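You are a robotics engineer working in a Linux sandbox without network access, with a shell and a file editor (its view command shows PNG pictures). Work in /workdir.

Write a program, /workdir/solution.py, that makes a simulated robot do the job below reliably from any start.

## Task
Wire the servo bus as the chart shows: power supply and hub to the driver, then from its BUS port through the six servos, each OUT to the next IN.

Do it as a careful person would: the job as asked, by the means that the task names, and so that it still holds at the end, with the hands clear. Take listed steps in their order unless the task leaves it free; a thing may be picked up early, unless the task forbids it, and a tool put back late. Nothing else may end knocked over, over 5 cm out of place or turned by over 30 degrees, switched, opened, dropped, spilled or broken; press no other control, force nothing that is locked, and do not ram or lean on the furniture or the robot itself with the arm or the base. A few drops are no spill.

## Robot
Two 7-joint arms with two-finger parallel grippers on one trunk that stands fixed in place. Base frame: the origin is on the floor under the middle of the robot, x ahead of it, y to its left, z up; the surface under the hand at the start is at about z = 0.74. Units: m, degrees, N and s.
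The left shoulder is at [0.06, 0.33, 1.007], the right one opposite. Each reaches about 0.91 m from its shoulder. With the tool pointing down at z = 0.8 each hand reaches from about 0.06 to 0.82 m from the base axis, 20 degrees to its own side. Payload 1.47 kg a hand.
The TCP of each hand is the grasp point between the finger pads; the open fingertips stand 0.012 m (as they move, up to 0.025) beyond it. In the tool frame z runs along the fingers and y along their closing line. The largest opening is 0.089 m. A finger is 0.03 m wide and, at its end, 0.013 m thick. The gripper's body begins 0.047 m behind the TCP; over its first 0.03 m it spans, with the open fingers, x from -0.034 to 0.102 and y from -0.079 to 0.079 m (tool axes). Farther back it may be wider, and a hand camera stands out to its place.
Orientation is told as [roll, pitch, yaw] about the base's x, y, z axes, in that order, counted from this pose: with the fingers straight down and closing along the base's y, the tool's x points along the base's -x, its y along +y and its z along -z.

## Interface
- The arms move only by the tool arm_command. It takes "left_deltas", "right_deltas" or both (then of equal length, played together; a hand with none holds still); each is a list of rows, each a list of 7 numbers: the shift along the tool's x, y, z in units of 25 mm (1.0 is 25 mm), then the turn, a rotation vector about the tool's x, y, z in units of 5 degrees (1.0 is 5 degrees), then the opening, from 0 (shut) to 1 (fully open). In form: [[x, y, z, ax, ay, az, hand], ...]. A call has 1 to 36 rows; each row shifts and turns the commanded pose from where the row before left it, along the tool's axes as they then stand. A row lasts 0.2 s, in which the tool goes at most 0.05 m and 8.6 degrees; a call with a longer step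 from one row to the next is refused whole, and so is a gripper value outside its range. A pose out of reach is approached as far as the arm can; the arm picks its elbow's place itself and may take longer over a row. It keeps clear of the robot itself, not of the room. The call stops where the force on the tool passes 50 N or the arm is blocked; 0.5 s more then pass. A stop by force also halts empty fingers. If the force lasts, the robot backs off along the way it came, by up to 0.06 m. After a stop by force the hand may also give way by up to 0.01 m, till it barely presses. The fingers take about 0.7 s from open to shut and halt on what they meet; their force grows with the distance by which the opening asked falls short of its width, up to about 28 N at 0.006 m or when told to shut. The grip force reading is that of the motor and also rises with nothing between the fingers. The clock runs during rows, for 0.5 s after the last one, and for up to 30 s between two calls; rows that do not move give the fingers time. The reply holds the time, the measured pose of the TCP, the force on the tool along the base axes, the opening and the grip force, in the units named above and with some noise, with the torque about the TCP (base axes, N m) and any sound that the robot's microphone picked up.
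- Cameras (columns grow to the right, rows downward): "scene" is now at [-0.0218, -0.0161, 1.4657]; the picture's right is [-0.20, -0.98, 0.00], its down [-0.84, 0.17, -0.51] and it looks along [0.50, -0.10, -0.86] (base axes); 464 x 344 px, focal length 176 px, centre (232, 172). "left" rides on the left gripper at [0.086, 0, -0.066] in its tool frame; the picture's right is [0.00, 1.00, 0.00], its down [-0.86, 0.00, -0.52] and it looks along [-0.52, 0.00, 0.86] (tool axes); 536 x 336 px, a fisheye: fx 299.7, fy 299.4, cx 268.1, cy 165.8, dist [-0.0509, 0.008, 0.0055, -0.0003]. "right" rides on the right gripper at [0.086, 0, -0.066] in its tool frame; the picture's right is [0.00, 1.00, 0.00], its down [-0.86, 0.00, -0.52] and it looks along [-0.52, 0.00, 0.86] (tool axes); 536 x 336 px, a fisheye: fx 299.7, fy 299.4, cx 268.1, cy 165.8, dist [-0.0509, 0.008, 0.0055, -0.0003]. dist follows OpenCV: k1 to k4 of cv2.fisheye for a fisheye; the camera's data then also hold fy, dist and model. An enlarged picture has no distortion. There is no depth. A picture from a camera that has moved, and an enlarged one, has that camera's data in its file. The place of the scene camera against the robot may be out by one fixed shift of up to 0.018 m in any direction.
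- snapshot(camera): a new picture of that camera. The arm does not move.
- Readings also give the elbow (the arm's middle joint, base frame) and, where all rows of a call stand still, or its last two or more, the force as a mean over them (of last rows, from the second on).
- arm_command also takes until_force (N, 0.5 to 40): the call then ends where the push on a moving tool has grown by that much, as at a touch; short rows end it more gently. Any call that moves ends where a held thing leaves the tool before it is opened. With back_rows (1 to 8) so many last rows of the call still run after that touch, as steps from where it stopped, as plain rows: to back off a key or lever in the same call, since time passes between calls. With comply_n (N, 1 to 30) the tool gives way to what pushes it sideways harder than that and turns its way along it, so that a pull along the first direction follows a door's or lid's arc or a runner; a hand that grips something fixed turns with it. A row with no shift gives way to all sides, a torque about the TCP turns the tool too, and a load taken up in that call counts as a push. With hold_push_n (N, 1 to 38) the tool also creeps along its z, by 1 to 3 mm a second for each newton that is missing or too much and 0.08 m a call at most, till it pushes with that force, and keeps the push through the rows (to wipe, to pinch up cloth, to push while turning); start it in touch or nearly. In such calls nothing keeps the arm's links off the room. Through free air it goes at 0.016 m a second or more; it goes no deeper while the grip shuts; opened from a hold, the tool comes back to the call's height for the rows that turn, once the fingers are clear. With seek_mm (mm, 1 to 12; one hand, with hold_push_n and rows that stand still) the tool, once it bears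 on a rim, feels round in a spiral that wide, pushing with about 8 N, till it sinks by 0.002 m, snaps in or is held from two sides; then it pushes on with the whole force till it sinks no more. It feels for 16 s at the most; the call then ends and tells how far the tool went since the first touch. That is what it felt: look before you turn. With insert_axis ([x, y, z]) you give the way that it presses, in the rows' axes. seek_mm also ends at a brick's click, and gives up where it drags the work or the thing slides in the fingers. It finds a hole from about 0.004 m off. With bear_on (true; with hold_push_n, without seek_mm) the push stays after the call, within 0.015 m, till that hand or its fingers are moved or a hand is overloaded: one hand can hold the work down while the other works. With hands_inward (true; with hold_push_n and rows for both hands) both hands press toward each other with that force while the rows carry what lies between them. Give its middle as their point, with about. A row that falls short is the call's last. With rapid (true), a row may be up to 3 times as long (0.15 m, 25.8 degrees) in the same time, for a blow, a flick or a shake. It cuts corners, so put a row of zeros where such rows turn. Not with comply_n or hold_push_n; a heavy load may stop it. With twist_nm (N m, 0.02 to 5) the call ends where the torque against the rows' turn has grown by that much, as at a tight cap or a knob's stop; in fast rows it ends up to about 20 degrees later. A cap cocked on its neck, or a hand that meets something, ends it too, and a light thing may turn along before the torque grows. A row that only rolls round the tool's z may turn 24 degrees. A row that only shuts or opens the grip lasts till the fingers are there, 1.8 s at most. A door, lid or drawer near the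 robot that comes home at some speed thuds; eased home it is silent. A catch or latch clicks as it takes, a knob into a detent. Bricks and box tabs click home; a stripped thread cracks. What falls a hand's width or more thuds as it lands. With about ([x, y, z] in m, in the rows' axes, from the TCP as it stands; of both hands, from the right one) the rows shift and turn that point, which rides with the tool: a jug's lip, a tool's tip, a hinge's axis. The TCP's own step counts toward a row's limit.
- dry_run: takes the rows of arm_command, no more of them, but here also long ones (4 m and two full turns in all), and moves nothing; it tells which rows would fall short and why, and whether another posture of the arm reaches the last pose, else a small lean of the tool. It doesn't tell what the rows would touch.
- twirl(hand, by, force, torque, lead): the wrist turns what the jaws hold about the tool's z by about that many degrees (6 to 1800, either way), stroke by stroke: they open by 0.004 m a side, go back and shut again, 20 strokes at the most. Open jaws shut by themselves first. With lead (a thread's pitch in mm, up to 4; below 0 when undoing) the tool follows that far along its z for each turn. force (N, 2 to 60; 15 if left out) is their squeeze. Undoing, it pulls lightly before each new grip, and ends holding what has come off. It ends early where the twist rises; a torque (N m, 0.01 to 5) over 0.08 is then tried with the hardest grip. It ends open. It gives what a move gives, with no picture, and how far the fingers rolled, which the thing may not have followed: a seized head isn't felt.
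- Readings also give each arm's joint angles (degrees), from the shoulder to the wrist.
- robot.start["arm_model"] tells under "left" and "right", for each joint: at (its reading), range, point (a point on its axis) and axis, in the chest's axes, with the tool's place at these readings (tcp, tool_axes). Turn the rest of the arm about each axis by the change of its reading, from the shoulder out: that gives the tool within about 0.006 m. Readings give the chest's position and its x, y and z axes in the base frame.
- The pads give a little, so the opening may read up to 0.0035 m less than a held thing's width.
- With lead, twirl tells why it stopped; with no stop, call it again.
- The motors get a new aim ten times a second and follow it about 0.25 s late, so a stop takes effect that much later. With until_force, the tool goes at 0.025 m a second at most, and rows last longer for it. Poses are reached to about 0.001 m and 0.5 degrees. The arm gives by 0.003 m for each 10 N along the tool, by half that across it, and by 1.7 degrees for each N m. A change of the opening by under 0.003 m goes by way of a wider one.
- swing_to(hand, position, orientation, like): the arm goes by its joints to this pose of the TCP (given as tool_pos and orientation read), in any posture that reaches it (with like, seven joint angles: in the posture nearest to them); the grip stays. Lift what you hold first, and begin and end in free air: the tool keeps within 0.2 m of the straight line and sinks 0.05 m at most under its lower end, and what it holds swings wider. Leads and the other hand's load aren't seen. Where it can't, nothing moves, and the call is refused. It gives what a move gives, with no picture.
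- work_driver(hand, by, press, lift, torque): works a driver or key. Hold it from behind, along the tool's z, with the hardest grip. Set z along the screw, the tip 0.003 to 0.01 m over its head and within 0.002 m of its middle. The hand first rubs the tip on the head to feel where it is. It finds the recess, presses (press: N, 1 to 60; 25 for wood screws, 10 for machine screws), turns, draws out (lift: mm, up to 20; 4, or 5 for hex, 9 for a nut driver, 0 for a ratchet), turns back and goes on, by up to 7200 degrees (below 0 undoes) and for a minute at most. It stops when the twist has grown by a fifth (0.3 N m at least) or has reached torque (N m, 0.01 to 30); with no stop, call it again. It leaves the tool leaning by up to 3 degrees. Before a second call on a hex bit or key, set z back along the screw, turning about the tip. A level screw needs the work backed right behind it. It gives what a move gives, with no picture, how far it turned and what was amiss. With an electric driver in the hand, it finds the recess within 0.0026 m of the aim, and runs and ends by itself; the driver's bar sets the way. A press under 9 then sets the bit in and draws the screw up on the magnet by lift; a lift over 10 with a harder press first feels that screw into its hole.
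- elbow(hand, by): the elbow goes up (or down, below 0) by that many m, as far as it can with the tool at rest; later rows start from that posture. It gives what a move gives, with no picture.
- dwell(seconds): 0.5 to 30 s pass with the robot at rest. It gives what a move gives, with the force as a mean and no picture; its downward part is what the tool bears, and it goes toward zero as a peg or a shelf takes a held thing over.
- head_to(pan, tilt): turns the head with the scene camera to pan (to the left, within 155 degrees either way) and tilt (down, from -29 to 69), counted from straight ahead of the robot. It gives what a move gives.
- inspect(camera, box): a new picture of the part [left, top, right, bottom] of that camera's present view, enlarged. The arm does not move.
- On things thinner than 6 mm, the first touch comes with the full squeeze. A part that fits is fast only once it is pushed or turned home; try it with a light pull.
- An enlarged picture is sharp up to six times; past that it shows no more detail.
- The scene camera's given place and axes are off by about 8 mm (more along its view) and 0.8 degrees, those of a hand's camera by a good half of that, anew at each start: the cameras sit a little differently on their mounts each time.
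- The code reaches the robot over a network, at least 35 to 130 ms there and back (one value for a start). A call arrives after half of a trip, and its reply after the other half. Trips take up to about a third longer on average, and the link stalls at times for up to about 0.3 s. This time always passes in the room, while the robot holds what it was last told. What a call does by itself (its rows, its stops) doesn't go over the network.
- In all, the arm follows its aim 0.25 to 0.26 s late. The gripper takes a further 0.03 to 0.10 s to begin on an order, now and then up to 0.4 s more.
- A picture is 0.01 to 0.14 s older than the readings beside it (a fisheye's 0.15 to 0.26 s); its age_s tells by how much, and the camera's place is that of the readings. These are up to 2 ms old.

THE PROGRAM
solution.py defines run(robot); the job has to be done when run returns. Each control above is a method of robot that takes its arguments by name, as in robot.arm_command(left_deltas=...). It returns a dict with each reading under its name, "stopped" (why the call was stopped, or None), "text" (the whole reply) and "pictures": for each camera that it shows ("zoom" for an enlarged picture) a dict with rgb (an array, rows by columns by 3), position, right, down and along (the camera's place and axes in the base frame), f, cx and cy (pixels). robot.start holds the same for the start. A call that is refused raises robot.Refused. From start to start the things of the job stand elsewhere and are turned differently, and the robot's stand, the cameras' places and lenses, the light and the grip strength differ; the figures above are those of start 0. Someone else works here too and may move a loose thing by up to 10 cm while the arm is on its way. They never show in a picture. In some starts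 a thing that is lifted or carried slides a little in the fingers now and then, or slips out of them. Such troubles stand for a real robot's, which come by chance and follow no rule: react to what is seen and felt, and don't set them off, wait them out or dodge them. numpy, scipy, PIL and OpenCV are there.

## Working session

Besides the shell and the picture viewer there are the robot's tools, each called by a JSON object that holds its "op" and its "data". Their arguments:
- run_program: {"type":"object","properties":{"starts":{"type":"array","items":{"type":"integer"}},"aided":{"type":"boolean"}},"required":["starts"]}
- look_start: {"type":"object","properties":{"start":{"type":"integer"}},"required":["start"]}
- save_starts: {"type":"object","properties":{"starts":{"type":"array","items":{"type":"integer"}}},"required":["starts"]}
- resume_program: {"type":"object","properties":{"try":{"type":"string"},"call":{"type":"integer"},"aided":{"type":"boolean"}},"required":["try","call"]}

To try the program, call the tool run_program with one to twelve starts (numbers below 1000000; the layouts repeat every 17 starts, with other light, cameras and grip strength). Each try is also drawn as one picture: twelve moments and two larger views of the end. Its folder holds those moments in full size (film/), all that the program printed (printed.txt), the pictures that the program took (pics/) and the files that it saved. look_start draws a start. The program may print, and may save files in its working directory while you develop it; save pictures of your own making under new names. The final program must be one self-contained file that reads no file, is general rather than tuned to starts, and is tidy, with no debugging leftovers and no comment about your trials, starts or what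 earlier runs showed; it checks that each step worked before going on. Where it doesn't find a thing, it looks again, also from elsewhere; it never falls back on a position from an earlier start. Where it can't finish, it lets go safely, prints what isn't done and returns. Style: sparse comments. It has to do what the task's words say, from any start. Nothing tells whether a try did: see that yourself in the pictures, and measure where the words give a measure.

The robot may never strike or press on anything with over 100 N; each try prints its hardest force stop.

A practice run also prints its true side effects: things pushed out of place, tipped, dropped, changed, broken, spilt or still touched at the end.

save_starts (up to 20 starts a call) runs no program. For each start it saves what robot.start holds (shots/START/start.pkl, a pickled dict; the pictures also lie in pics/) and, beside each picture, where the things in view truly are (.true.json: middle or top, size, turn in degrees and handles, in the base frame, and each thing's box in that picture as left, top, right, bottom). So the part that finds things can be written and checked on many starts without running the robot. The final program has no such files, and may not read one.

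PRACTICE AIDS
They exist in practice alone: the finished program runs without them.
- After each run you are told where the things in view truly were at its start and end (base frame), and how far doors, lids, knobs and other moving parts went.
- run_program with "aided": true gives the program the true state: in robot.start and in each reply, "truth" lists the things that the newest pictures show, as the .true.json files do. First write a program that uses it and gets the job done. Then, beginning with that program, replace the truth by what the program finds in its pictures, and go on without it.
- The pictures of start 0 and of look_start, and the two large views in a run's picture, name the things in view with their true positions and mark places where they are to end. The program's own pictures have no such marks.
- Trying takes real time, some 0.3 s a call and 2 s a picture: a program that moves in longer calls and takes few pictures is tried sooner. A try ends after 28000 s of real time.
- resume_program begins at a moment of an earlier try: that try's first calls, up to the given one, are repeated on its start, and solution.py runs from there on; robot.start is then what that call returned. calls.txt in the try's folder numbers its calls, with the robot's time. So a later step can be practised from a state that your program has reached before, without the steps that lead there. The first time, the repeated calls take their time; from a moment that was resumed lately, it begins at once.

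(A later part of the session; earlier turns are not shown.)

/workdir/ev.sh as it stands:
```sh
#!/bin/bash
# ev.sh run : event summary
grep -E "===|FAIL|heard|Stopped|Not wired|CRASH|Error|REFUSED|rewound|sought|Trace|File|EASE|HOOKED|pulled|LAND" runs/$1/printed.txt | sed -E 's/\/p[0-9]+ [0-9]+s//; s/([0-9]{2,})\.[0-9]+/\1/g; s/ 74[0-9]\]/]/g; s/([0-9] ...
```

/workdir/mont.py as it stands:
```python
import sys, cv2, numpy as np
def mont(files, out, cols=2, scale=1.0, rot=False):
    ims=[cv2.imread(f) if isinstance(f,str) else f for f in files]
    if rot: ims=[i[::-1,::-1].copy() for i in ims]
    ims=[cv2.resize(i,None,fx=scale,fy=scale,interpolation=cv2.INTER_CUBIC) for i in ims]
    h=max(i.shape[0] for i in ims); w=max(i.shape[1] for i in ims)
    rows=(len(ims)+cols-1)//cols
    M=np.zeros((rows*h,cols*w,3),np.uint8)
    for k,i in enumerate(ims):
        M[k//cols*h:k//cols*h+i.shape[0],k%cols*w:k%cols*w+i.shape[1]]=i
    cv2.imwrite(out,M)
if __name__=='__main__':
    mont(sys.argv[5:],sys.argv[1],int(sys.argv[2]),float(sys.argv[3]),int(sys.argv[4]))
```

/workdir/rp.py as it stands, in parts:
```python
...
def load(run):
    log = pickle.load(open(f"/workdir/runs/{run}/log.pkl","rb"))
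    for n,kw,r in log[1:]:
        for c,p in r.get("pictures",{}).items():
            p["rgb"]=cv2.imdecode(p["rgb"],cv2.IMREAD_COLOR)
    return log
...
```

```bash
cd /workdir; cp -r src tmp/src_032; cat endv.py st.py ev2.sh; python3 st.py 032; python3 endv.py 032; grep -c "" runs/032*/printed.txt | head -0; grep -h "Not wired\|Interrupted\|CRASH" runs/032*/printed.txt
```

```text
"""endv.py runprefix: last overview of the rail per run, stitched from the final seat pictures"""
import sys,glob,cv2,numpy as np
from mont import mont
ims=[]
for r in sorted(glob.glob(f"runs/{sys.argv[1]}_*"),key=lambda r:int(r.split("start")[1])):
    im=cv2.imread(sorted(glob.glob(r+"/film/*.png"))[-1]); 
    f=im.astype(int); teal=(f[...,1]-f[...,2]>35)&(abs(f[...,0]-f[...,1])<25)
    v,u=np.median(np.argwhere(teal),0).astype(int); w=int(im.shape[1]/464*58)
    c=im[max(v-w//4,0):v+w*3//4,max(u-w,0):u+int(w*2.8)]
    c=cv2.resize(c,(760,200),interpolation=cv2.INTER_CUBIC); cv2.putText(c,r.split("start")[1],(4,194),0,0.7,(0,255,255),2); ims.append(c)
print(im.shape)
mont(ims,"tmp/m.jpg",2)
import re,sys,glob,pickle,numpy as np
for r in sorted(glob.glob(f"runs/{sys.argv[1]}_*")):
    T=open(r+"/printed.txt").read().split("\n"); out=[]
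    for l in T:
        m=re.match(r"#(\d+)/.* hold \[(.*)\] -> \[(.*)\] tilt (\S+) (\S+) (\S+) covered (\S+)",l)
        if m:
            d=np.array(m[3].split(),float)-np.array(m[2].split(),float); dt=float(m[5])-float(m[4])
            if np.linalg.norm(d)>2.2 or abs(dt)>8 or float(m[6])<0.65: out.append(f"#{m[1]} d{d.round(1).tolist()} dt {dt:.0f} s {float(m[6]):.2f}")
        m=re.match(r"#(\d+)/.* pushed \[(.*)\] of",l)
        if m:
            d=np.array(m[2].split(),float)
            if abs(d[1])>1.5 or abs(d[2])>2.2: out.append(f"#{m[1]} push {d.round(1).tolist()}")
        m=re.match(r"#(\d+)/.* seat (.*) \[(.*)\] yaw (\S+) tilt (\S+) score (\S+)",l)
        if m and (abs(float(m[4]))>3 or float(m[3].split()[0])>2.2 or float(m[6])<0.7): out.append(f"#{m[1]} seat {m[2]} gap {float(m[3].split()[0]):.1f} yaw {float(m[4]):.0f} s {float(m[6]):.2f}")
    log=pickle.load(open(r+"/log.pkl","rb")); k=0; F=[]
    for n,kw,rep in log[1:]:
        if "refused" in rep: continue
        k+=1
        if "left_ft_force" in rep and kw.get("until_force")!=15:
            f=max(np.linalg.norm(rep[h+"_ft_force"]) for h in ("left","right"))
            if f>6 and not(log[k-1][1].get("until_force")==15): F.append(f"#{k}:{f:.0f}N")
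    print(r[5:],"; ".join(out),"|"," ".join(F[:12]))
#!/bin/bash
# ev2.sh run : only the unusual events
./ev.sh $1 ${2:-110} | sed 's/ RW//g' | awk '/SNAP$/ && /plug/ && !/tries|trapped/ {n++; next} /plug .*-> \[/ && !/tries|trapped/ {m++; last=$0; next} {if(last!="" && /FAIL|LAND/) print last; last=""; if($0!="") print} END{print "plain snaps", n, "plain moves", m}'
032_start147 #124 push [11.6, 0.2, -2.2] | 
032_start150 #98 push [12.4, -0.2, -2.6] | 
032_start157  | 
032_start159  | 
032_start161  | 
032_start162  | 
032_start163 #445 push [9.7, 0.2, -2.3]; #482 push [10.1, -0.1, -2.4]; #550 push [9.8, -0.0, -2.3]; #570 push [10.4, -0.3, -2.7] | 
032_start165 #111 push [12.0, -0.1, -2.3] | 
032_start166 #224 d[0.4, 1.1, 0.7] dt -14 s 0.47; #621 seat servo 1 IN gap 0.8 yaw -7 s 0.92 | 
032_start172 #118 d[-1.6, -0.9, 1.3] dt -5 s 0.76 | 
032_start175  | 
032_start177 #185 d[-4.5, 0.6, -4.2] dt 4 s 0.74; #390 push [10.1, -0.2, -2.2]; #431 push [9.7, -0.0, -2.2] | 
(400, 640, 3)
```

View /workdir/tmp/m.jpg

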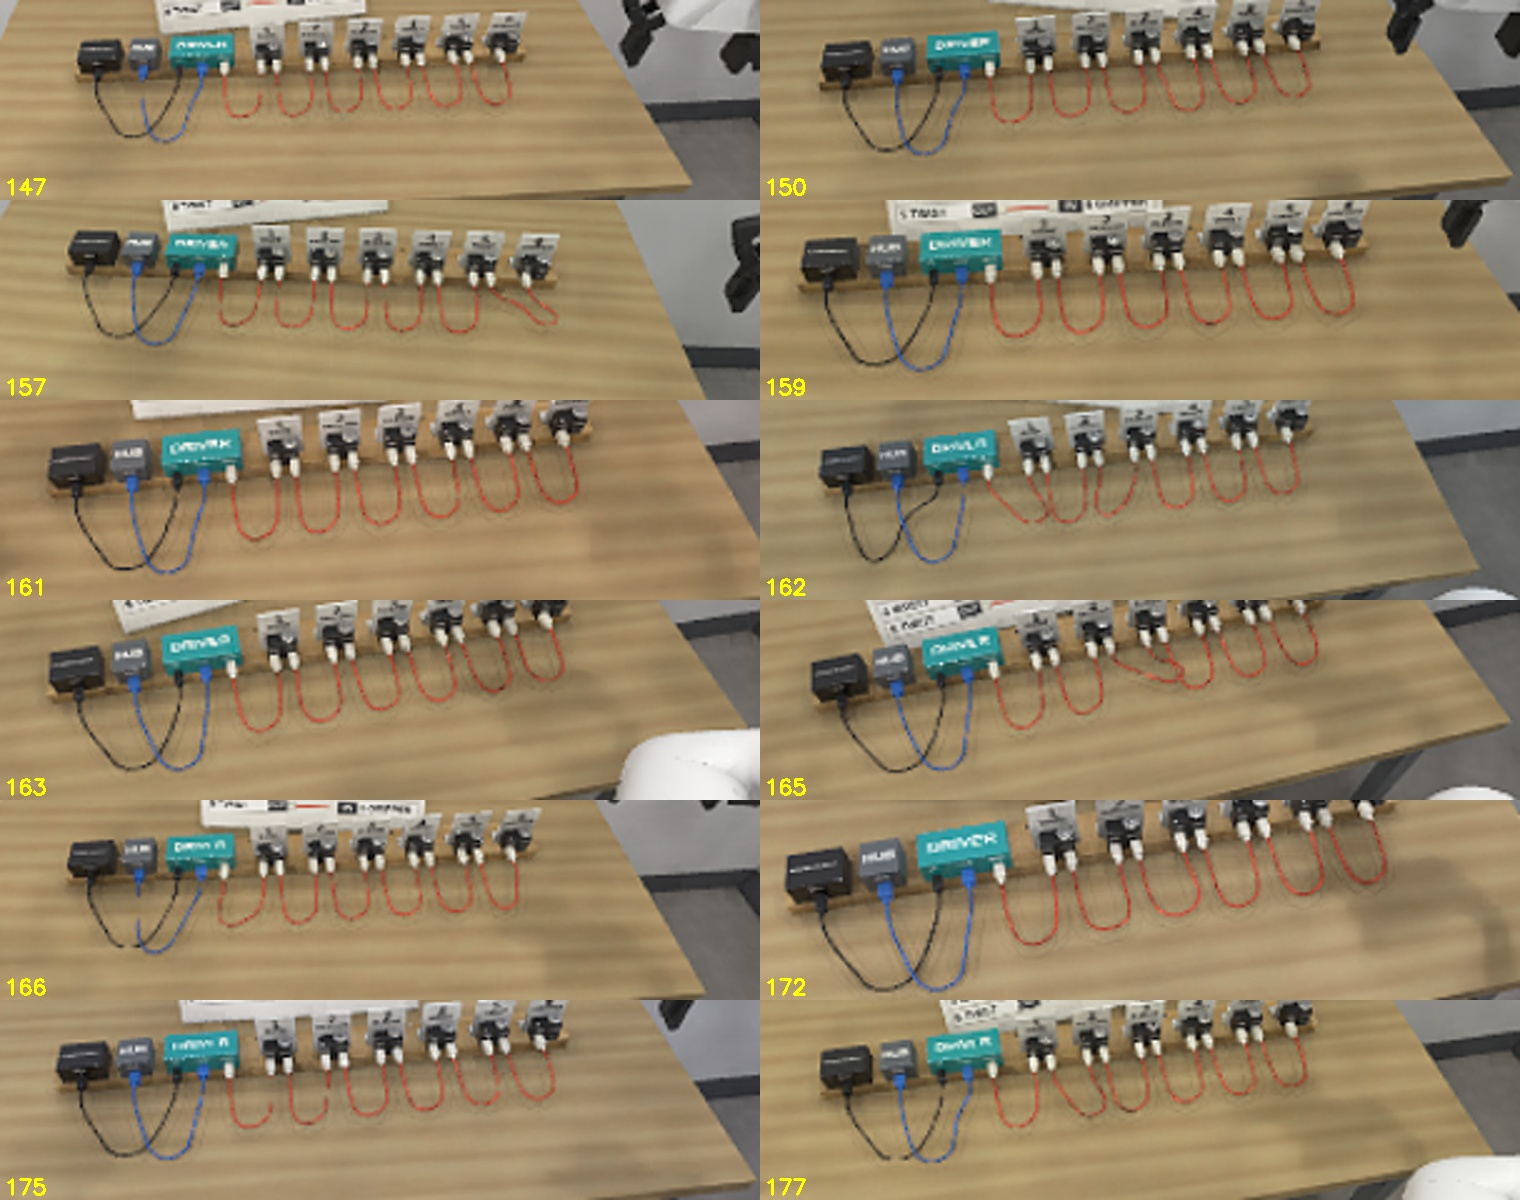

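```bash
cd /workdir && for r in runs/032_*; do echo "== ${r#runs/}"; ./ev2.sh ${r#runs/} 120; done 2>&1 | cut -c1-170 | head -150
```

```text
== 032_start147
#320 plug [544 -143] -114 -> servo 3 IN
#326 LAND -0.0 SNAP
plain snaps 15 plain moves 7
== 032_start150
#157 plug [578 82] -76 -> driver USB
#165 stage [555 94] 0
#281 sought [705 -48 798] None
plain snaps 16 plain moves 10
== 032_start157
plain snaps 16 plain moves 5
== 032_start159
#399 plug [502 -395] -108 -> servo 5 IN
#405 LAND -0.0 SNAP
plain snaps 15 plain moves 6
== 032_start161
#160 plug [344 135] -26 -> driver USB
#166 LAND 0.0
#168 LAND 0.0
#170 LAND -0.0
#172 FAIL take
#176 plug [353 137] -68 -> driver USB tries 1
#179 tow [353 137] -68 at [344 159] -72 by [-10 43]
plain snaps 16 plain moves 4
== 032_start162
#136 plug [363 190] 12 -> [355 171]
#142 LAND -0.0
plain snaps 16 plain moves 7
== 032_start163
#161 plug [505 -9.0] -32 -> driver USB
#166 LAND -0.0 SNAP
#190 second look [505 -106] 1
#208 second look [505 -108] 1
#276 plug [422 -182] -78 -> [344 -141]
#282 LAND -0.0
#286 FAIL take
#309 plug [442 -149] -64 -> [344 -147]
#315 LAND -0.0
#317 LAND 0.0
#319 LAND 0.0
#321 FAIL take
#325 plug [431 -164] -40 -> [404 -195]
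#331 LAND 0.0
#333 LAND 0.0
#335 FAIL take
#339 plug [442 -147] -60 -> [344 -147] tries 1
#340 tow [442 -147] -60 at [416 -101] -58 by [-86 156]
#369 plug [370 -224] -14 -> servo 2 OUT
#375 LAND -0.0 SNAP
#497 plug [374 -31] -36 -> [356 -435]
#503 LAND -0.0
#505 LAND 0.0
plain snaps 14 plain moves 11
== 032_start165
#42 REFUSED swing_to it found no way there; nothing moved
plain snaps 16 plain moves 6
== 032_start166
#208 plug [457 102] 4 -> driver BUS
#221 sought [559 94 797] stopped in row 3 (left hand): it sank and bears again, or is held from two sides; the commanded
#224 FAIL insert
#231 plug [455 107] 2 -> driver BUS tries 1
#232 tow [455 107] 2 at [431 106] 3 by [-50 -3]
#261 plug [442 77] -8 -> [393 80] trapped True
#262 tow [442 77] -8 at [414 80] -14 by [-49 15]
#271 plug [409 30] -74 -> servo 1 IN
#278 LAND 0.0 SNAP
#296 plug [471 31] -82 -> [405 91] trapped True
#300 tow [471 31] -82 at [471 114] -88 by [-30 84]
#476 plug [478 108] -66 -> [369 169] trapped True
#479 tow [478 108] -66 at [468 129] -66 by [-97 109]
#506 plug [364 193] -38 -> [369 -95]
#512 LAND -0.0
#621 reseat servo 1 IN
#630 pulled 0.2 stopped in row 8 (left hand): the force on the tool changed by as much as was asked; the commanded pose 
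plain snaps 15 plain moves 8
== 032_start172
#247 plug [486 50] 24 -> driver BUS trapped True
#248 tow [486 50] 24 at [463 39] 23 by [-47 -21]
#305 plug [439 -49] -64 -> [367 -37] trapped True
#306 tow [439 -49] -64 at [371 34] 41 by [-36 -36]
#315 plug [439 -33] -54 -> [367 -37] trapped True
#316 tow [439 -33] -54 at [354 27] 40 by [-36 -28]
#325 plug [428 -1.7] -10 -> [367 -37] trapped True
#326 tow [428 -1.7] -10 at [363 8.1] -14 by [-85 24]
#406 plug [396 -161] 8 -> [343 -185] trapped True
#407 tow [396 -161] 8 at [367 -165] 8 by [-41 0]
plain snaps 16 plain moves 11
== 032_start175
#428 plug [571 -338] -64 -> servo 5 IN
#434 LAND -0.0 SNAP
plain snaps 15 plain moves 8
== 032_start177
#42 REFUSED swing_to it found no way there; nothing moved
plain snaps 16 plain moves 7
```

```bash
cd /workdir && python3 - <<'E'
import pickle, glob, os, numpy as np
for d in sorted(glob.glob('runs/032*')):
    L=pickle.load(open(d+'/log.pkl','rb'))
    out=[]
    for h,s in (('left',1),('right',-1)):
        R=[(i,r[h+'_joint angles'],r[h+'_elbow']) for i,(n,kw,r) in enumerate(L) if h+'_elbow' in r and n in ('arm_command','swing_to','start')]
        J=np.array([x[1] for x in R]); E=np.array([x[2] for x in R]); E[:,1]*=s
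        dd=np.linalg.norm(E-[0.2162,0.088,1.0799],axis=1); k=dd.argmin()
        out.append(f"{h[0]}: j6min {J[:,5].min():4.0f} ({(J[:,5]<0).sum():2d}) near {dd[k]*1000:.0f} {E[k]} j2 {J[k,1]:.0f}")
    print(d[5:], *out)
E
```

```text
032_start147 l: j6min   -2 ( 1) near 59 [0.2577 0.1258 1.0988] j2 -68 r: j6min   -0 ( 1) near 112 [0.2665 0.1664 1.1424] j2 -55
032_start150 l: j6min   -0 ( 1) near 113 [0.1658 0.1113 1.178 ] j2 47 r: j6min    7 ( 0) near 116 [0.2723 0.1675 1.1434] j2 53
032_start157 l: j6min    0 ( 0) near 41 [0.2324 0.1119 1.1085] j2 -65 r: j6min    0 ( 0) near 111 [0.2711 0.1654 1.1367] j2 -57
032_start159 l: j6min   -4 ( 1) near 144 [0.2772 0.1936 1.1556] j2 50 r: j6min   -2 ( 1) near 99 [0.2692 0.1559 1.1287] j2 -62
032_start161 l: j6min   -5 ( 1) near 128 [0.1019 0.0623 1.132 ] j2 -64 r: j6min  -85 ( 2) near 234 [0.2019 0.2444 1.2537] j2 24
032_start162 l: j6min   15 ( 0) near 134 [0.1057 0.0738 1.1538] j2 -58 r: j6min   17 ( 0) near 206 [0.0873 0.1369 1.2326] j2 -32
032_start163 l: j6min    3 ( 0) near 213 [0.2046 0.2225 1.2441] j2 27 r: j6min  -94 ( 2) near 212 [0.1146 0.1658 1.2487] j2 35
032_start165 l: j6min  -89 ( 2) near 170 [0.2453 0.2038 1.2013] j2 38 r: j6min  -95 ( 4) near 102 [0.2409 0.151  1.1568] j2 56
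032_start166 l: j6min  -85 ( 2) near 93 [0.1386 0.0741 1.1292] j2 -63 r: j6min  -85 ( 2) near 58 [0.1958 0.0975 1.1337] j2 57
032_start172 l: j6min   -3 ( 1) near 192 [0.179  0.1881 1.239 ] j2 29 r: j6min  -84 ( 2) near 149 [0.2155 0.1731 1.2022] j2 38
032_start175 l: j6min   -5 ( 1) near 30 [0.2186 0.1011 1.1066] j2 -66 r: j6min   -5 ( 1) near 127 [0.2315 0.1593 1.1839] j2 -46
032_start177 l: j6min  -10 ( 1) near 193 [0.2208 0.2098 1.229 ] j2 32 r: j6min  -95 ( 4) near 74 [0.1501 0.0601 1.0968] j2 -71
```

```bash
cd /workdir && python3 - <<'E'
import pickle
for run in ('032_start165','032_start177'):
    L=pickle.load(open(f'runs/{run}/log.pkl','rb'))
    for i in range(30,62):
        n,kw,r=L[i]
        if 'refused' in r: print(i,n,kw,r)
        elif 'right_joint angles' in r and ('right_deltas' in kw or kw.get('hand')=='right') and n!='dry_run': print(i,n[:5], r['right_tool_pos'], r['right_orientation'], r['right_joint angles'])
    print()
E
grep -c REFUSED runs/0[23]*/printed.txt | grep -v ":0"
```

```text
34 arm_c [0.4634, -0.2105, 0.841] [0.2, -19.9, -0.2] [91.9, -18.3, -78.8, 149.3, -59.0, 25.2, -116.9]
37 arm_c [0.4803, -0.1676, 0.8004] [0.3, -34.8, -24.9] [98.4, 25.4, -71.9, 146.7, -44.7, 6.5, -78.9]
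40 arm_c [0.4789, -0.2456, 0.8094] [0.0, -30.3, 20.1] [67.9, 31.8, -76.4, 148.0, -75.7, -40.8, -113.9]
42 arm_c [0.3602, -0.4002, 1.1009] [-0.2, -0.2, -10.1] [62.1, 37.5, -115.4, 102.1, -146.5, -94.9, -45.3]
43 swing_to {'hand': 'right', 'position': [0.36, -0.4, 1.1], 'orientation': [0, 0, -10.0], 'like': [30, 0, -15, 115, 0, 70, -150]} {'refused': 'it found no way there; nothing moved'}
45 arm_c [0.5143, -0.2275, 0.8613] [0.2, -2.9, 15.1] [56.3, 56.3, -76.0, 96.5, -120.9, -72.9, -47.1]
47 arm_c [0.3592, -0.3984, 1.1009] [0.0, 0.1, -10.1] [63.1, 36.5, -115.0, 102.0, -147.4, -94.6, -44.1]
48 swing [0.3599, -0.3995, 1.1006] [-0.2, 0.1, -10.0] [38.6, -42.1, -32.8, 123.4, -21.5, 93.7, -158.4]
50 arm_c [0.5114, -0.1741, 0.8548] [0.2, -8.2, -30.0] [49.5, 8.3, -28.7, 129.8, -3.7, 37.7, -126.0]
53 arm_c [0.5077, -0.2103, 0.7931] [-0.1, -20.1, 0.0] [41.1, 11.6, -25.6, 146.2, -10.8, 4.1, -152.6]
55 arm_c [0.3602, -0.4018, 1.0995] [0.2, 0.0, -9.8] [33.4, -40.3, -30.6, 123.8, -19.0, 92.2, -161.8]

34 arm_c [0.4661, -0.2106, 0.8426] [-0.1, -20.0, 0.2] [88.1, -14.1, -75.1, 149.6, -53.1, 22.1, -121.2]
37 arm_c [0.4804, -0.1668, 0.8002] [-0.2, -35.3, -24.7] [95.4, 23.0, -69.3, 145.2, -53.3, 9.3, -71.9]
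40 arm_c [0.4794, -0.2463, 0.8095] [0.1, -30.0, 19.8] [69.7, 37.4, -79.0, 147.0, -76.1, -45.7, -110.4]
42 arm_c [0.359, -0.4018, 1.1005] [0.1, -0.1, -9.8] [61.8, 37.6, -115.6, 102.4, -146.4, -94.9, -46.2]
43 swing_to {'hand': 'right', 'position': [0.36, -0.4, 1.1], 'orientation': [0, 0, -10.0], 'like': [30, 0, -15, 115, 0, 70, -150]} {'refused': 'it found no way there; nothing moved'}
45 arm_c [0.5157, -0.2277, 0.8584] [0.3, -2.9, 14.8] [56.1, 56.9, -76.1, 96.4, -120.2, -73.1, -47.2]
47 arm_c [0.3611, -0.3973, 1.1021] [0.1, 0.0, -9.8] [63.3, 36.0, -114.5, 101.5, -147.5, -94.5, -43.5]
48 swing [0.3596, -0.3998, 1.1001] [0.0, -0.1, -10.2] [39.0, -42.6, -33.1, 123.5, -21.7, 93.7, -158.0]
50 arm_c [0.5108, -0.1736, 0.8554] [-0.2, -7.7, -29.7] [50.0, 8.4, -29.1, 129.4, -3.2, 38.5, -126.5]
53 arm_c [0.5068, -0.2102, 0.7933] [-0.1, -19.9, -0.2] [41.5, 11.4, -25.9, 146.2, -10.4, 4.5, -152.7]
55 arm_c [0.36, -0.4016, 1.0992] [0.0, 0.0, -9.6] [34.3, -40.6, -31.0, 123.8, -19.6, 92.4, -161.4]

runs/027_start143/printed.txt:1
runs/032_start165/printed.txt:1
runs/032_start177/printed.txt:1
```

```bash
cd /workdir && ./final.sh && cp solution.py tmp/final_032.py && cat src/b_rail.py | grep -v '#dbg$'
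```

```text
undefined []
unused defs []
unused attrs set()
lines 1697 longest 140 over 140: 0


def log_colours(rgb):
    return np.log(rgb.astype(np.float32) + 3.0)


def find_driver(picture):
    """The rough place of the driver's USB port, from the driver's teal case."""
    r, g, b = np.moveaxis(log_colours(cv2.GaussianBlur(picture.rgb, (0, 0), 0.6)), -1, 0)
    teal = (g - r > 0.25) & (b - g < 0.25) & (b - g > -0.3) & (g > 3.8)
    teal = cv2.morphologyEx(teal.astype(np.uint8), cv2.MORPH_CLOSE, np.ones((3, 3), np.uint8))
    _, labels, stats, _ = cv2.connectedComponentsWithStats(teal)
    for k in 1 + np.argsort(-stats[1:, cv2.CC_STAT_AREA])[:3]:
        points = picture.at_height(np.argwhere(labels == k)[:, ::-1], TABLE_GUESS + 0.055)
        low, high = np.percentile(points, [2, 98], axis=0)
        middle = (low + high) / 2
        if 0.09 < high[1] - low[1] < 0.17 and 0.03 < high[0] - low[0] < 0.13 and 0.2 < middle[0] < 1.0:
            return np.array([middle[0] - 0.024, middle[1], TABLE_GUESS + PORT_HEIGHT])
    return None


def rim_template(kind, res):
    w, h = RIMS[kind]
    nz, ny = int((h / 2 + 0.0012) / res), int((w / 2 + 0.0012) / res)
    z, y = np.mgrid[-nz:nz + 1, -ny:ny + 1] * res
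    d = np.hypot(y, z) - w / 2 if kind == "power" else np.maximum(abs(y) - w / 2, abs(z) - h / 2)
    d = d / max(0.00036, 1.5 * res)
    return ((1 - d ** 2) * np.exp(-d ** 2 / 2)).astype(np.float32)


def rim_scores(picture, kind, middle, span, res):
    """How well a port's light rim fits round `middle`, in the plane of the devices' faces."""
    template = rim_template(kind, res)
    nz, ny = (int(span / res) + s // 2 for s in template.shape)
    z, y = np.mgrid[-nz:nz + 1, -ny:ny + 1] * res
    patch, seen = picture.sample(middle - np.stack([0 * y, y, z], -1))
    scores = cv2.matchTemplate(patch.min(2).astype(np.float32), template, cv2.TM_CCOEFF_NORMED)
    unseen = cv2.matchTemplate((~seen).astype(np.float32), np.ones_like(template), cv2.TM_CCORR) > 0.5
    scores[unseen] = 0
    return scores


def peak(scores, res):
    i, j = np.unravel_index(scores[1:-1, 1:-1].argmax(), (scores.shape[0] - 2, scores.shape[1] - 2))
    s = scores[i:i + 3, j:j + 3]
    di, dj = (np.clip((a - c) / min(2 * (a - 2 * b + c), -1e-9), -1, 1) for a, b, c in (s[:, 1], s[1]))
    return -res * np.array([0, j + 1 + dj - scores.shape[1] // 2, i + 1 + di - scores.shape[0] // 2]), float(s[1, 1])


def find_rims(picture, places, span):
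    """Pixels of the rims of a group of ports, sought within `span` of their expected places."""
    shift = np.zeros(3)
    if span > 0.004:
        view = unit(np.mean(list(places.values()), 0) - picture.position)
        tries = []
        for depth in np.arange(-span, span + 1e-6, span / 6):
            total = sum(rim_scores(picture, PORTS[n][0], p + depth * view, span, 3e-4) for n, p in places.items())
            offset, score = peak(total, 3e-4)
            tries.append((score, tuple(offset + depth * view)))
        shift, span = np.array(max(tries)[1]), 0.0015
    found = {}
    for name, place in places.items():
        offset, score = peak(rim_scores(picture, PORTS[name][0], place + shift, span, 1e-4), 1e-4)
        if score > 0.45:
            found[name] = picture.project(place + shift + offset)
    return found


class Rail:
    """The row of ports, fitted together with the seats of both hand cameras."""

    def __init__(self, rig, guess):
        self.rig, self.guess, self.origin, self.yaw = rig, guess, guess.copy(), 0.0
        self.slack = dict.fromkeys(PORTS, 0.0)
        self.sightings, self.felt = [], None

    @property
    def table(self):
        return self.origin[2] - PORT_HEIGHT if self.felt is None else self.felt

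    def clearance(self, p, R, width):
        """The gripper's distance from the devices, their name plates and the chart."""
        x, _, z = (p + hand_points(width) @ R.T - self.port_at(p[1])).T
        return float(min(np.maximum(front - x, z + PORT_HEIGHT - top).min() for front, top in RAIL_PROFILE))

    def port_at(self, y):
        return self.origin + (y - self.origin[1]) * np.array([-np.tan(self.yaw), 1, 0])

    def port(self, name):
        return self.origin + (PORTS[name][1] + self.slack[name]) * np.array([-np.sin(self.yaw), np.cos(self.yaw), 0])

    def group(self, name):
        device = name.rsplit(" ", 1)[0]
        return [n for n in PORTS if n.rsplit(" ", 1)[0] == device]

    def observe(self, hand, picture, names, span):
        found = find_rims(picture, {n: self.port(n) for n in names}, span)
        if len(found) < min(2, len(names)):
            return False
        self.sightings += [(hand, picture, n, pixel) for n, pixel in found.items()]
        self.fit()
        return True

    def fit(self):
        names = sorted({s[2] for s in self.sightings})
        devices = sorted({n.rsplit(" ", 1)[0] for n in names} - {"driver"})

        def adopt(v):
            self.rig.mount = {"left": v[0:6] * 1e-3, "right": v[6:12] * 1e-3}
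            self.origin, self.yaw = self.guess + v[12:15] * 1e-3, v[15] * 1e-3
            for device, slack in zip(devices, v[16:]):
                self.slack.update(dict.fromkeys([n for n in PORTS if n.startswith(device)], slack * 1e-3))

        def misses(v):
            adopt(v)
            out = [v / np.array([8, 5, 8, 8, 8, 8] * 2 + [20, 20, 5, 2] + [0.4] * len(devices))]
            if self.felt is not None:
                out[0] = np.r_[out[0], (self.origin[2] - PORT_HEIGHT - self.felt) / 0.0003]
            for hand, picture, name, pixel in self.sightings:
                out.append((picture.remounted(self.rig.mount[hand]).project(self.port(name)) - pixel) / picture.f * 2000)
            return np.concatenate(out)

        start = np.r_[self.rig.mount["left"], self.rig.mount["right"], self.origin - self.guess, self.yaw,
                      [self.slack[self.group(d + " ")[0]] for d in devices]] * 1e3
        result = least_squares(misses, start, loss="soft_l1", f_scale=3.0, max_nfev=40)
        adopt(result.x)
```

```bash
cd /workdir && cat src/c_vision.py | grep -v '#dbg$'
```

```text
def ramp(x, low, high):
    return np.clip((x - low) / (high - low), 0, 1).astype(np.float32)


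def ring(x, width, height, radius):
    corners = [(1, 1), (-1, 1), (-1, -1), (1, -1)]
    return [[x, sy * (width / 2 - radius) + radius * np.cos(a), sz * (height / 2 - radius) + radius * np.sin(a)]
            for k, (sy, sz) in enumerate(corners) for a in np.radians(90 * k + np.array([0, 30, 60, 90]))]


def disc(x, radius):
    return ring(x, 2 * radius, 2 * radius, radius)


def plug_parts(kind):
    """Nose, body, strain relief and cable stub as convex point sets: x along the plug, from the body's middle."""
    (w, h, r), (length, *nose) = BODIES[kind], NOSES[kind]
    half, edge = BODY_LENGTH / 2, 0.5 * r
    body = [ring(s * (half - edge), w, h, r) + ring(s * half, w - 2 * edge, h - 2 * edge, r - edge) for s in (-1, 1)]
    return [np.array(ring(half, *nose) + ring(half + length, *nose)), np.vstack(body),
            np.array(disc(-half, 0.0041) + disc(-TAIL, 0.0026)), np.array(disc(-TAIL, 0.0018) + disc(-TAIL - 0.005, 0.0018))]


PARTS = {kind: plug_parts(kind) for kind in BODIES}


class Plug:
    def __init__(self, kind, p, R, score=0.0, port=None):
        self.kind, self.p, self.R, self.score, self.port = kind, np.array(p, float), R, score, port
        self.mate, self.path, self.reverse, self.doubt, self.side = None, None, None, 0.0, 1

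    @property
    def yaw(self):
        return float(np.degrees(np.arctan2(self.R[1, 0], self.R[0, 0])))

    @property
    def tilt(self):
        return float(-np.degrees(np.arcsin(self.R[2, 0])))

    @property
    def tip(self):
        return self.point(BODY_LENGTH / 2 + NOSES[self.kind][0])

    @property
    def crossed(self):
        """Whether the cable lies over itself."""
        return bool(self.mate) and np.linalg.norm(self.path[:, None] - self.path, axis=2)[np.triu_indices(len(self.path), 12)].min() < 0.003

    def point(self, ahead):
        return self.p + ahead * self.R[:, 0]

    def lies_as(self, other, within=0.005):
        return np.linalg.norm(self.p - other.p) < within and abs(wrap(self.yaw - other.yaw)) < 12

    def outline(self, picture, spacing=0.0007):
        """Visible edge points in the plug's frame, their outward normals in the picture, and which lie on the silhouette."""
        parts, hulls, found = PARTS[self.kind], [], []
        for k, part in enumerate(parts):
            uv = picture.project(self.p + part @ self.R.T).astype(np.float32)
            order = cv2.convexHull(uv, returnPoints=False)[:, 0]
            hulls.append(uv[order])
            loop = np.r_[order, order[0]]
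            edges = np.diff(uv[loop], axis=0)
            along = np.r_[0, np.cumsum(np.linalg.norm(edges, axis=1))]
            at = np.arange(0, along[-1], spacing * picture.f / np.linalg.norm(self.p - picture.position))
            points = np.stack([np.interp(at, along, c) for c in part[loop].T], -1)
            normals = unit(edges[np.searchsorted(along, at, side="right") - 1, ::-1] * [1, -1])
            found += [(k, point, normal) for point, normal in zip(points, normals) if point[0] > -TAIL - 0.004 and (k or not self.port)]
        eye, keep = (picture.position - self.p) @ self.R[:, 0], []
        for (k, point, normal), (u, v) in zip(found, picture.project(self.p + np.array([f[1] for f in found]) @ self.R.T)):
            within = [j for j, hull in enumerate(hulls) if j != k and cv2.pointPolygonTest(hull, (float(u), float(v)), False) >= 0]
            if not any((eye < parts[min(j, k)][:, 0].min()) == (j > k) for j in within):
                keep.append((point, normal, not within and k < 3))
        return tuple(map(np.array, zip(*keep)))


def refine(picture, plug, spread, flanks=1.0):
    """Fits the plug's outline to the picture's edges.
    `spread`: likely errors along the line of sight, sideways and across both (m); of roll, tilt and yaw (deg)."""
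    sight = unit(plug.p - picture.position)
    side = unit(plug.R[:, 1] - sight * (sight @ plug.R[:, 1]))
    frame = np.c_[sight, side, np.cross(sight, side)]
    prior = np.r_[spread[:3], np.radians(spread[3:])]
    scale = picture.f / np.linalg.norm(plug.p - picture.position)
    colours = log_colours(picture.rgb)
    top = plug.p + np.array([[[x, y, 0.006] for x in np.linspace(-0.008, 0.008, 9)] for y in (-0.003, 0, 0.003)]) @ plug.R.T
    off = colours - np.median(picture.sample(top, colours)[0], axis=(0, 1))
    light = off.mean(2, keepdims=True)
    alike = np.exp(-(light[..., 0] / 0.7) ** 2 - ((off - light) ** 2).sum(2) / (0.45 if plug.kind == "usb" else 0.2) ** 2)
    layers = np.dstack([colours, alike]).astype(np.float32)
    reach = np.r_[prior[:3], prior[3:] * [0.007, 0.012, 0.015]]
    random = np.random.default_rng(0)
    tries = np.vstack([np.zeros(6), 1.2 * random.standard_normal((5000, 6))])

    def posed(v):
        return plug.p + (v[..., :3] * prior[:3]) @ frame.T, plug.R @ turn(v[..., 3:] * prior[3:])

    for blur, survivors in ((6e-4, 200), (5e-4, 150), (4e-4, 100), (3e-4, 60), (2.5e-4, 30), (2e-4, 15), (2e-4, 8), (2e-4, 8)):
        image = cv2.GaussianBlur(layers, (0, 0), max(0.7, 0.7 * blur * scale))
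        points, normals, outer = Plug(plug.kind, *posed(tries[0]), port=plug.port).outline(picture)
        weights = np.where(abs(points[:, 1]) > BODIES[plug.kind][0] / 2 - 0.0004, flanks, 1.0)
        p, R = posed(tries)
        pixels = picture.project(p[:, None] + points @ R.transpose(0, 2, 1)).astype(np.float32)
        step = (max(1.0, blur * scale) * normals).astype(np.float32)
        jump = np.subtract(*(cv2.remap(image, pixels + s, None, cv2.INTER_LINEAR, borderMode=cv2.BORDER_REPLICATE) for s in (-step, step)))
        edge = np.linalg.norm(jump[..., :3], axis=-1)
        fits = (edge / (edge + 0.12) + 0.3 * outer * jump[..., 3]) @ weights / weights.sum()
        order = np.argsort(0.006 * (tries ** 2).sum(1) - fits)[:survivors]
        best = tries[order]
        noise = np.minimum(0.7 * blur / reach, 0.5) * random.standard_normal((1500, 6)) * random.uniform(0.2, 1.5, (1500, 1))
        tries = np.vstack([best, best[random.integers(0, survivors, 1500)] + noise])
    return Plug(plug.kind, *posed(best[0]), float(fits[order[0]]), plug.port)


def covered(picture, plug):
    """The share of the plug's top that something else hides."""
    width, height, _ = BODIES[plug.kind]
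    x, y = np.mgrid[-0.017:0.0091:0.0005, -1:1.01:0.1]
    body = x > -0.0095
    top = np.stack([x, y * np.where(body, width / 2 - 0.0018, 0.0012), np.where(x > -0.011, height / 2, 0.003)], -1)
    colours = picture.sample(plug.p + top @ plug.R.T, log_colours(cv2.GaussianBlur(picture.rgb, (0, 0), 1.0)))[0]
    r, g, b = np.moveaxis(colours - np.median(colours[body], axis=0), -1, 0)
    other = {"power": abs(r - b) > 0.7, "usb": (r - b > 0.9) | (r - b > 0.2) & (b < -0.6), "servo": (abs(r - b) > 0.6) | (g < -1.2)}
    return float(other[plug.kind].mean())


def plug_in_port(picture, seat):
    """The plug that sits in a port, even askew or partly out; None if there is none."""
    best = None
    for yaw, out in ((0, 0), (0, 0.004), (14, 0.002), (-14, 0.002), (28, 0.004), (-28, 0.004)):
        R = euler(0, 0, yaw)
        guess = Plug(seat.kind, seat.point(0.014) - (0.014 + out) * R[:, 0], R, port=seat.port)
        plug = refine(picture, guess, [0.001, 0.0008 + 0.3 * out, 0.002, 3, 5, 6])
        best = plug if best is None or plug.score > best.score else best
        if best.score > 0.7:
            break
    return best if best.score > 0.52 else None


def colour_maps(colours):
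    """How much each pixel looks like each kind's plug and cable, from its log colour against the table's."""
    r, g, b = np.moveaxis(colours, -1, 0)
    blue, red = ramp(b - r, 0.6, 1.1), ramp(r - g, 0.12, 0.38)
    white = ramp(b - r, 0.06, 0.24) * ramp(g, -0.4, -0.15) * (1 - blue)
    black = ramp(1.5 * (b - r) - g, 0.45, 0.85) * ramp(-g, 0.15, 0.4) * (1 - blue) * (1 - red)
    dark = ramp(-g, 0.35, 0.7) * ramp(b - r, -0.15, 0.1) * (1 - blue) * (1 - red)
    return {"servo": (white, red), "usb": (blue, ramp(b - r, 0.45, 0.85)), "power": (black, np.minimum(1.4 * dark, 1))}


class Board:
    """A picture laid flat on the table in front of the rail."""

    def __init__(self, picture, rail, low, high, res, hidden=()):
        self.picture, self.table, self.z, self.res = picture, rail.table, rail.table + 0.006, res
        self.low = np.array(low[:2], float)
        x, y = np.mgrid[low[0]:high[0]:res, low[1]:high[1]:res]
        self.grid = np.stack([x, y, np.full_like(x, self.z)], -1)
        cover = np.zeros(picture.rgb.shape[:2], np.uint8)
        for points in hidden:
            cv2.fillConvexPoly(cover, cv2.convexHull(picture.project(points).astype(np.int32)), 255)
        self.rgb, seen = picture.sample(self.grid)
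        self.seen = seen & (picture.sample(self.grid, cover)[0] == 0)
        colours = log_colours(self.rgb)
        table = self.seen & (x < rail.origin[0] - 0.005)
        warm = table & (colours[..., 0] - colours[..., 2] > 0.15)
        colours -= np.median(colours[warm if warm.sum() > 50 else table | ~table.any()], axis=0)
        wood = (table & (np.ptp(colours, axis=2) < 0.12) & (colours[..., 1] > -0.7)).astype(np.float32)
        shade, share = (cv2.blur(m, (int(0.03 / res),) * 2) for m in (colours[..., 1] * wood, wood))
        self.maps = colour_maps(colours - (shade / (share + 0.02))[..., None])
        rows, cols = (wood.sum(k) > 0.3 * table.sum(k) for k in (1, 0))
        self.floor = np.outer(rows.cumsum(), cols.cumsum() * cols[::-1].cumsum()[::-1]) == 0
        self.on_table = self.seen & ~self.floor & (x < rail.origin[0] + 0.003)
        self.clutter = np.max([self.floor] + [m for pair in self.maps.values() for m in pair], axis=0) * self.seen
        self.maps["power"] = [m * ~self.floor for m in self.maps["power"]]

    def cells(self, xy):
        return (np.asarray(xy)[..., :2] - self.low) / self.res

    def read(self, image, xy, outside=0.0):
        cells = np.moveaxis(self.cells(xy), -1, 0)
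        return map_coordinates(image, cells, order=1, cval=outside, prefilter=False)

    def area(self, image, plug, along, across):
        """The marked area (mm^2) in two strips, one to each side of the plug's axis."""
        x, y = np.mgrid[along[0]:along[1]:0.001, across[0] + 0.00025:across[1]:0.0005]
        spots = np.stack([np.r_[x, x], np.r_[y, -y], 0 * np.r_[x, x]], -1) @ euler(0, 0, plug.yaw).T + plug.p
        return float(self.read(image, spots).sum() * 0.5)

    def beside(self, plug, gap=0.005):
        """How much lies where the fingers would come down."""
        half = BODIES[plug.kind][0] / 2
        return self.area(self.clutter, plug, (-0.023, 0.009), (half + 0.002, half + gap + 0.009))

    def outside(self, outlines):
        """Each cell's distance from these outlines, negative within them."""
        mask = np.ones(self.seen.shape, np.uint8)
        for outline in outlines:
            cv2.fillConvexPoly(mask, cv2.convexHull(self.cells(outline)[:, ::-1].astype(np.int32)), 0)
        return np.subtract(*(cv2.distanceTransform(m, cv2.DIST_L2, 5).clip(0, 999) for m in (mask, 1 - mask))) * self.res

    def flatten(self, points):
        rays = points - self.picture.position
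        return points + rays * (self.z - points[..., 2:]) / rays[..., 2:]

    def stencils(self, plug, size):
        """Weights for the plug's shape and for the stub of cable behind it."""
        def draw(points):
            cells = (self.flatten(plug.p + points @ plug.R.T) - plug.p)[:, 1::-1] / self.res + size
            image = np.zeros((2 * size + 1,) * 2, np.uint8)
            return cv2.fillConvexPoly(image, cv2.convexHull((cells * 16).astype(np.int32)), 1, shift=4)

        def grown(image, by):
            return cv2.dilate(image, cv2.getStructuringElement(cv2.MORPH_ELLIPSE, (2 * round(by / self.res) + 1,) * 2))

        nose, body, cone = map(draw, PARTS[plug.kind][:3])
        stub = draw(np.array(disc(-TAIL - 0.001, 0.001) + disc(-TAIL - 0.011, 0.001)))
        inside = (body | cone | nose if plug.kind == "servo" else body | cone).astype(np.float32)
        border = (grown(body | cone | nose, 0.003) > (body | cone | nose | grown(stub, 0.002))).astype(np.float32)
        return inside / inside.sum() - border / border.sum(), stub.astype(np.float32) / int(stub.sum())

    def maps_without(self, kind, plugs=()):
        shapes, cables = (m * self.seen for m in self.maps[kind])
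        outlines = [self.flatten(p.p + part @ p.R.T) for p in plugs for part in PARTS[kind][:3]]
        return shapes * (self.outside(outlines) > 0), cables

    def match(self, kind, maps, near, span, yaws):
        """The best flat-lying plug within `span` of a place."""
        size, span = int(0.036 / self.res), int(span / self.res)
        middle = np.round(self.cells(near))
        patches = [cv2.getRectSubPix(m, (2 * (size + span) + 1,) * 2, (float(middle[1]), float(middle[0]))) for m in maps]
        centre, best = np.r_[self.low + middle * self.res, self.table + BODIES[kind][1] / 2], None
        for yaw in yaws:
            plug = Plug(kind, centre, euler(0, 0, yaw))
            shape, stub = (cv2.matchTemplate(p, s, cv2.TM_CCORR) for p, s in zip(patches, self.stencils(plug, size)))
            scores = 0.8 * shape + 0.2 * stub
            cell = np.unravel_index(scores.argmax(), scores.shape)
            if best is None or scores[cell] > best.score:
                best = Plug(kind, centre + np.r_[np.array(cell) - span, 0] * self.res, plug.R, float(scores[cell]))
        return best

    def plugs(self, kind, seated=()):
        """The loose plugs of a kind. A second pass, with the first finds blanked out, gets those that touch them."""
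        def fitted(rough, others, back=0):
            return self.match(kind, self.maps_without(kind, others), rough.p, 0.004, rough.yaw + back + np.arange(-8, 9, 2))

        found, plugs, taken = [], [], [self.flatten(s.point(-0.004)) for s in seated]
        for _ in range(2):
            maps = self.maps_without(kind, found)
            blobs = np.subtract(*(cv2.GaussianBlur(maps[0] * self.on_table, (0, 0), size / self.res) for size in (0.004, 0.02)))
            tops = (blobs > 0.3) & (blobs >= cv2.dilate(blobs, np.ones((int(0.012 / self.res),) * 2))) & self.on_table
            cells = sorted(map(tuple, np.argwhere(tops)), key=lambda c: -blobs[c])[:30]
            for rough in sorted((self.match(kind, maps, self.grid[c], 0.009, range(0, 360, 12)) for c in cells), key=lambda p: -p.score):
                if rough.score > 0.4 and all(np.linalg.norm((rough.p - t)[:2]) > 0.0125 for t in taken):
                    found += [plug for plug in [fitted(rough, found)] if plug.score > 0.48]
        for rough in found:
            plug, reverse = sorted((fitted(rough, [p for p in found if p is not rough], back) for back in (0, 180)), key=lambda p: -p.score)
            plug.reverse = reverse if reverse.score > plug.score - 0.09 else None
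            plugs.append(plug)
        return [plug for plug in plugs if plug.score > 0.5]

    def trace(self, plugs, start):
        """Follows the cable from one plug; gives cost and path for each plug that it can end in."""
        ds, bends = 0.004, np.radians([-36, -25, -16, -9, -4, 0, 4, 9, 16, 25, 36])
        cable = cv2.GaussianBlur(self.maps[start.kind][1], (0, 0), 0.0007 / self.res)
        miss = np.where(self.seen, np.minimum(1 - 1.2 * cable, 1 - 0.6 * self.clutter).clip(0), 0.4)
        tails = np.array([self.flatten(p.point(-TAIL))[:2] for p in plugs])
        heads = unit(np.array([self.flatten(p.point(0))[:2] for p in plugs]) - tails)
        me = plugs.index(start)
        paths, cost, bend = tails[me][None, None], np.zeros(1), np.zeros(1)
        angle, ends = np.array([np.arctan2(-heads[me, 1], -heads[me, 0])]), {}
        for step in range(int((CABLES[start.kind] + 0.06) / ds)):
            angles = angle[:, None] + bends
            strides = ds * np.stack([np.cos(angles), np.sin(angles)], -1)
            places = paths[:, None, -1] + strides
            costs = (cost[:, None] + self.read(miss, places, 0.4) + 0.5 * self.read(miss, places - strides / 2, 0.4)
                     + (bends / 0.7) ** 2 + ((bends - bend[:, None]) / 0.5) ** 2).ravel()
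            order = np.argsort(costs)
            keys = np.c_[places.reshape(-1, 2) / 0.0012, angles.ravel() / 0.12].round().astype(np.int64) @ [1 << 40, 1 << 20, 1]
            order = order[np.sort(np.unique(keys[order], return_index=True)[1])][:500]
            parent = order // len(bends)
            paths = np.concatenate([paths[parent], places.reshape(-1, 1, 2)[order]], 1)
            cost, angle, bend = costs[order], angles.ravel()[order], bends[order % len(bends)]
            gaps = np.linalg.norm(paths[:, None, -1] - tails, axis=-1)
            askew = 1 - np.stack([np.cos(angle), np.sin(angle)], -1) @ heads.T
            length = (step + 1) * ds
            if step == 25:
                start.path = paths[0]
            totals = cost[:, None] + (gaps / 0.003) ** 2 + 8 * askew + ((length - CABLES[start.kind]) / 0.014) ** 2
            for k in np.flatnonzero(gaps.min(0) < 0.007):
                i = totals[:, k].argmin()
                if k != me and totals[i, k] < ends.get(plugs[k], (np.inf,))[0]:
                    ends[plugs[k]] = (float(totals[i, k]), paths[i])
        return ends

    def pair(self, plugs, earlier=()):
        """Sets each plug's mate, path and side, and as doubt how nearly another pairing fits as well.
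        Pairs that lie as they did among the `earlier` plugs are favoured."""
        readings = {p: [p] + [p.reverse] * bool(p.reverse) for p in plugs}
        every = [r for p in plugs for r in readings[p]]
        ends, alone = {r: self.trace(every, r) for r in every}, 15.0

        @functools.lru_cache(None)
        def link(first, second):
            options = [(np.inf,)]
            for a, b in itertools.product(readings[first], readings[second]):
                known = max([1 - e.doubt for e in earlier if e.mate and e.lies_as(a) and e.mate.lies_as(b)], default=0)
                extra = 30 * (first.score - a.score + second.score - b.score) - 8 * known
                options += [(ends[x][y][0] + extra, a, b, ends[x][y][1][::way]) for x, y, way in ((a, b, 1), (b, a, -1)) if y in ends[x]]
            return min(options, key=lambda o: o[0])

        @functools.lru_cache(None)
        def pairings(rest):
            if not rest:
                return [(0.0, ())]
            a, options = rest[0], [(alone + c, pairs) for c, pairs in pairings(rest[1:])]
            for b in rest[1:]:
                if link(a, b)[0] < 2 * alone:
                    options += [(link(a, b)[0] + c, pairs + ((a, b),)) for c, pairs in pairings(tuple(p for p in rest[1:] if p is not b))]
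            return sorted(options, key=lambda o: o[0])[:30]

        options = pairings(tuple(plugs))
        for a, b in options[0][1]:
            margin = min([c for c, pairs in options if (a, b) not in pairs], default=np.inf) - options[0][0]
            _, read_a, read_b, path = link(a, b)
            a.p, a.R, b.p, b.R = read_a.p, read_a.R, read_b.p, read_b.R
            steps = np.diff(path, axis=0)
            headings = np.degrees(np.unwrap(np.arctan2(steps[:, 1], steps[:, 0])))
            a.side = 1 if headings[-1] - headings[0] + a.yaw - b.yaw > 0 else -1
            a.mate, a.path, b.mate, b.path, b.side = b, path, a, path[::-1], -a.side
            a.doubt = b.doubt = float(np.exp(-margin / 2))
```

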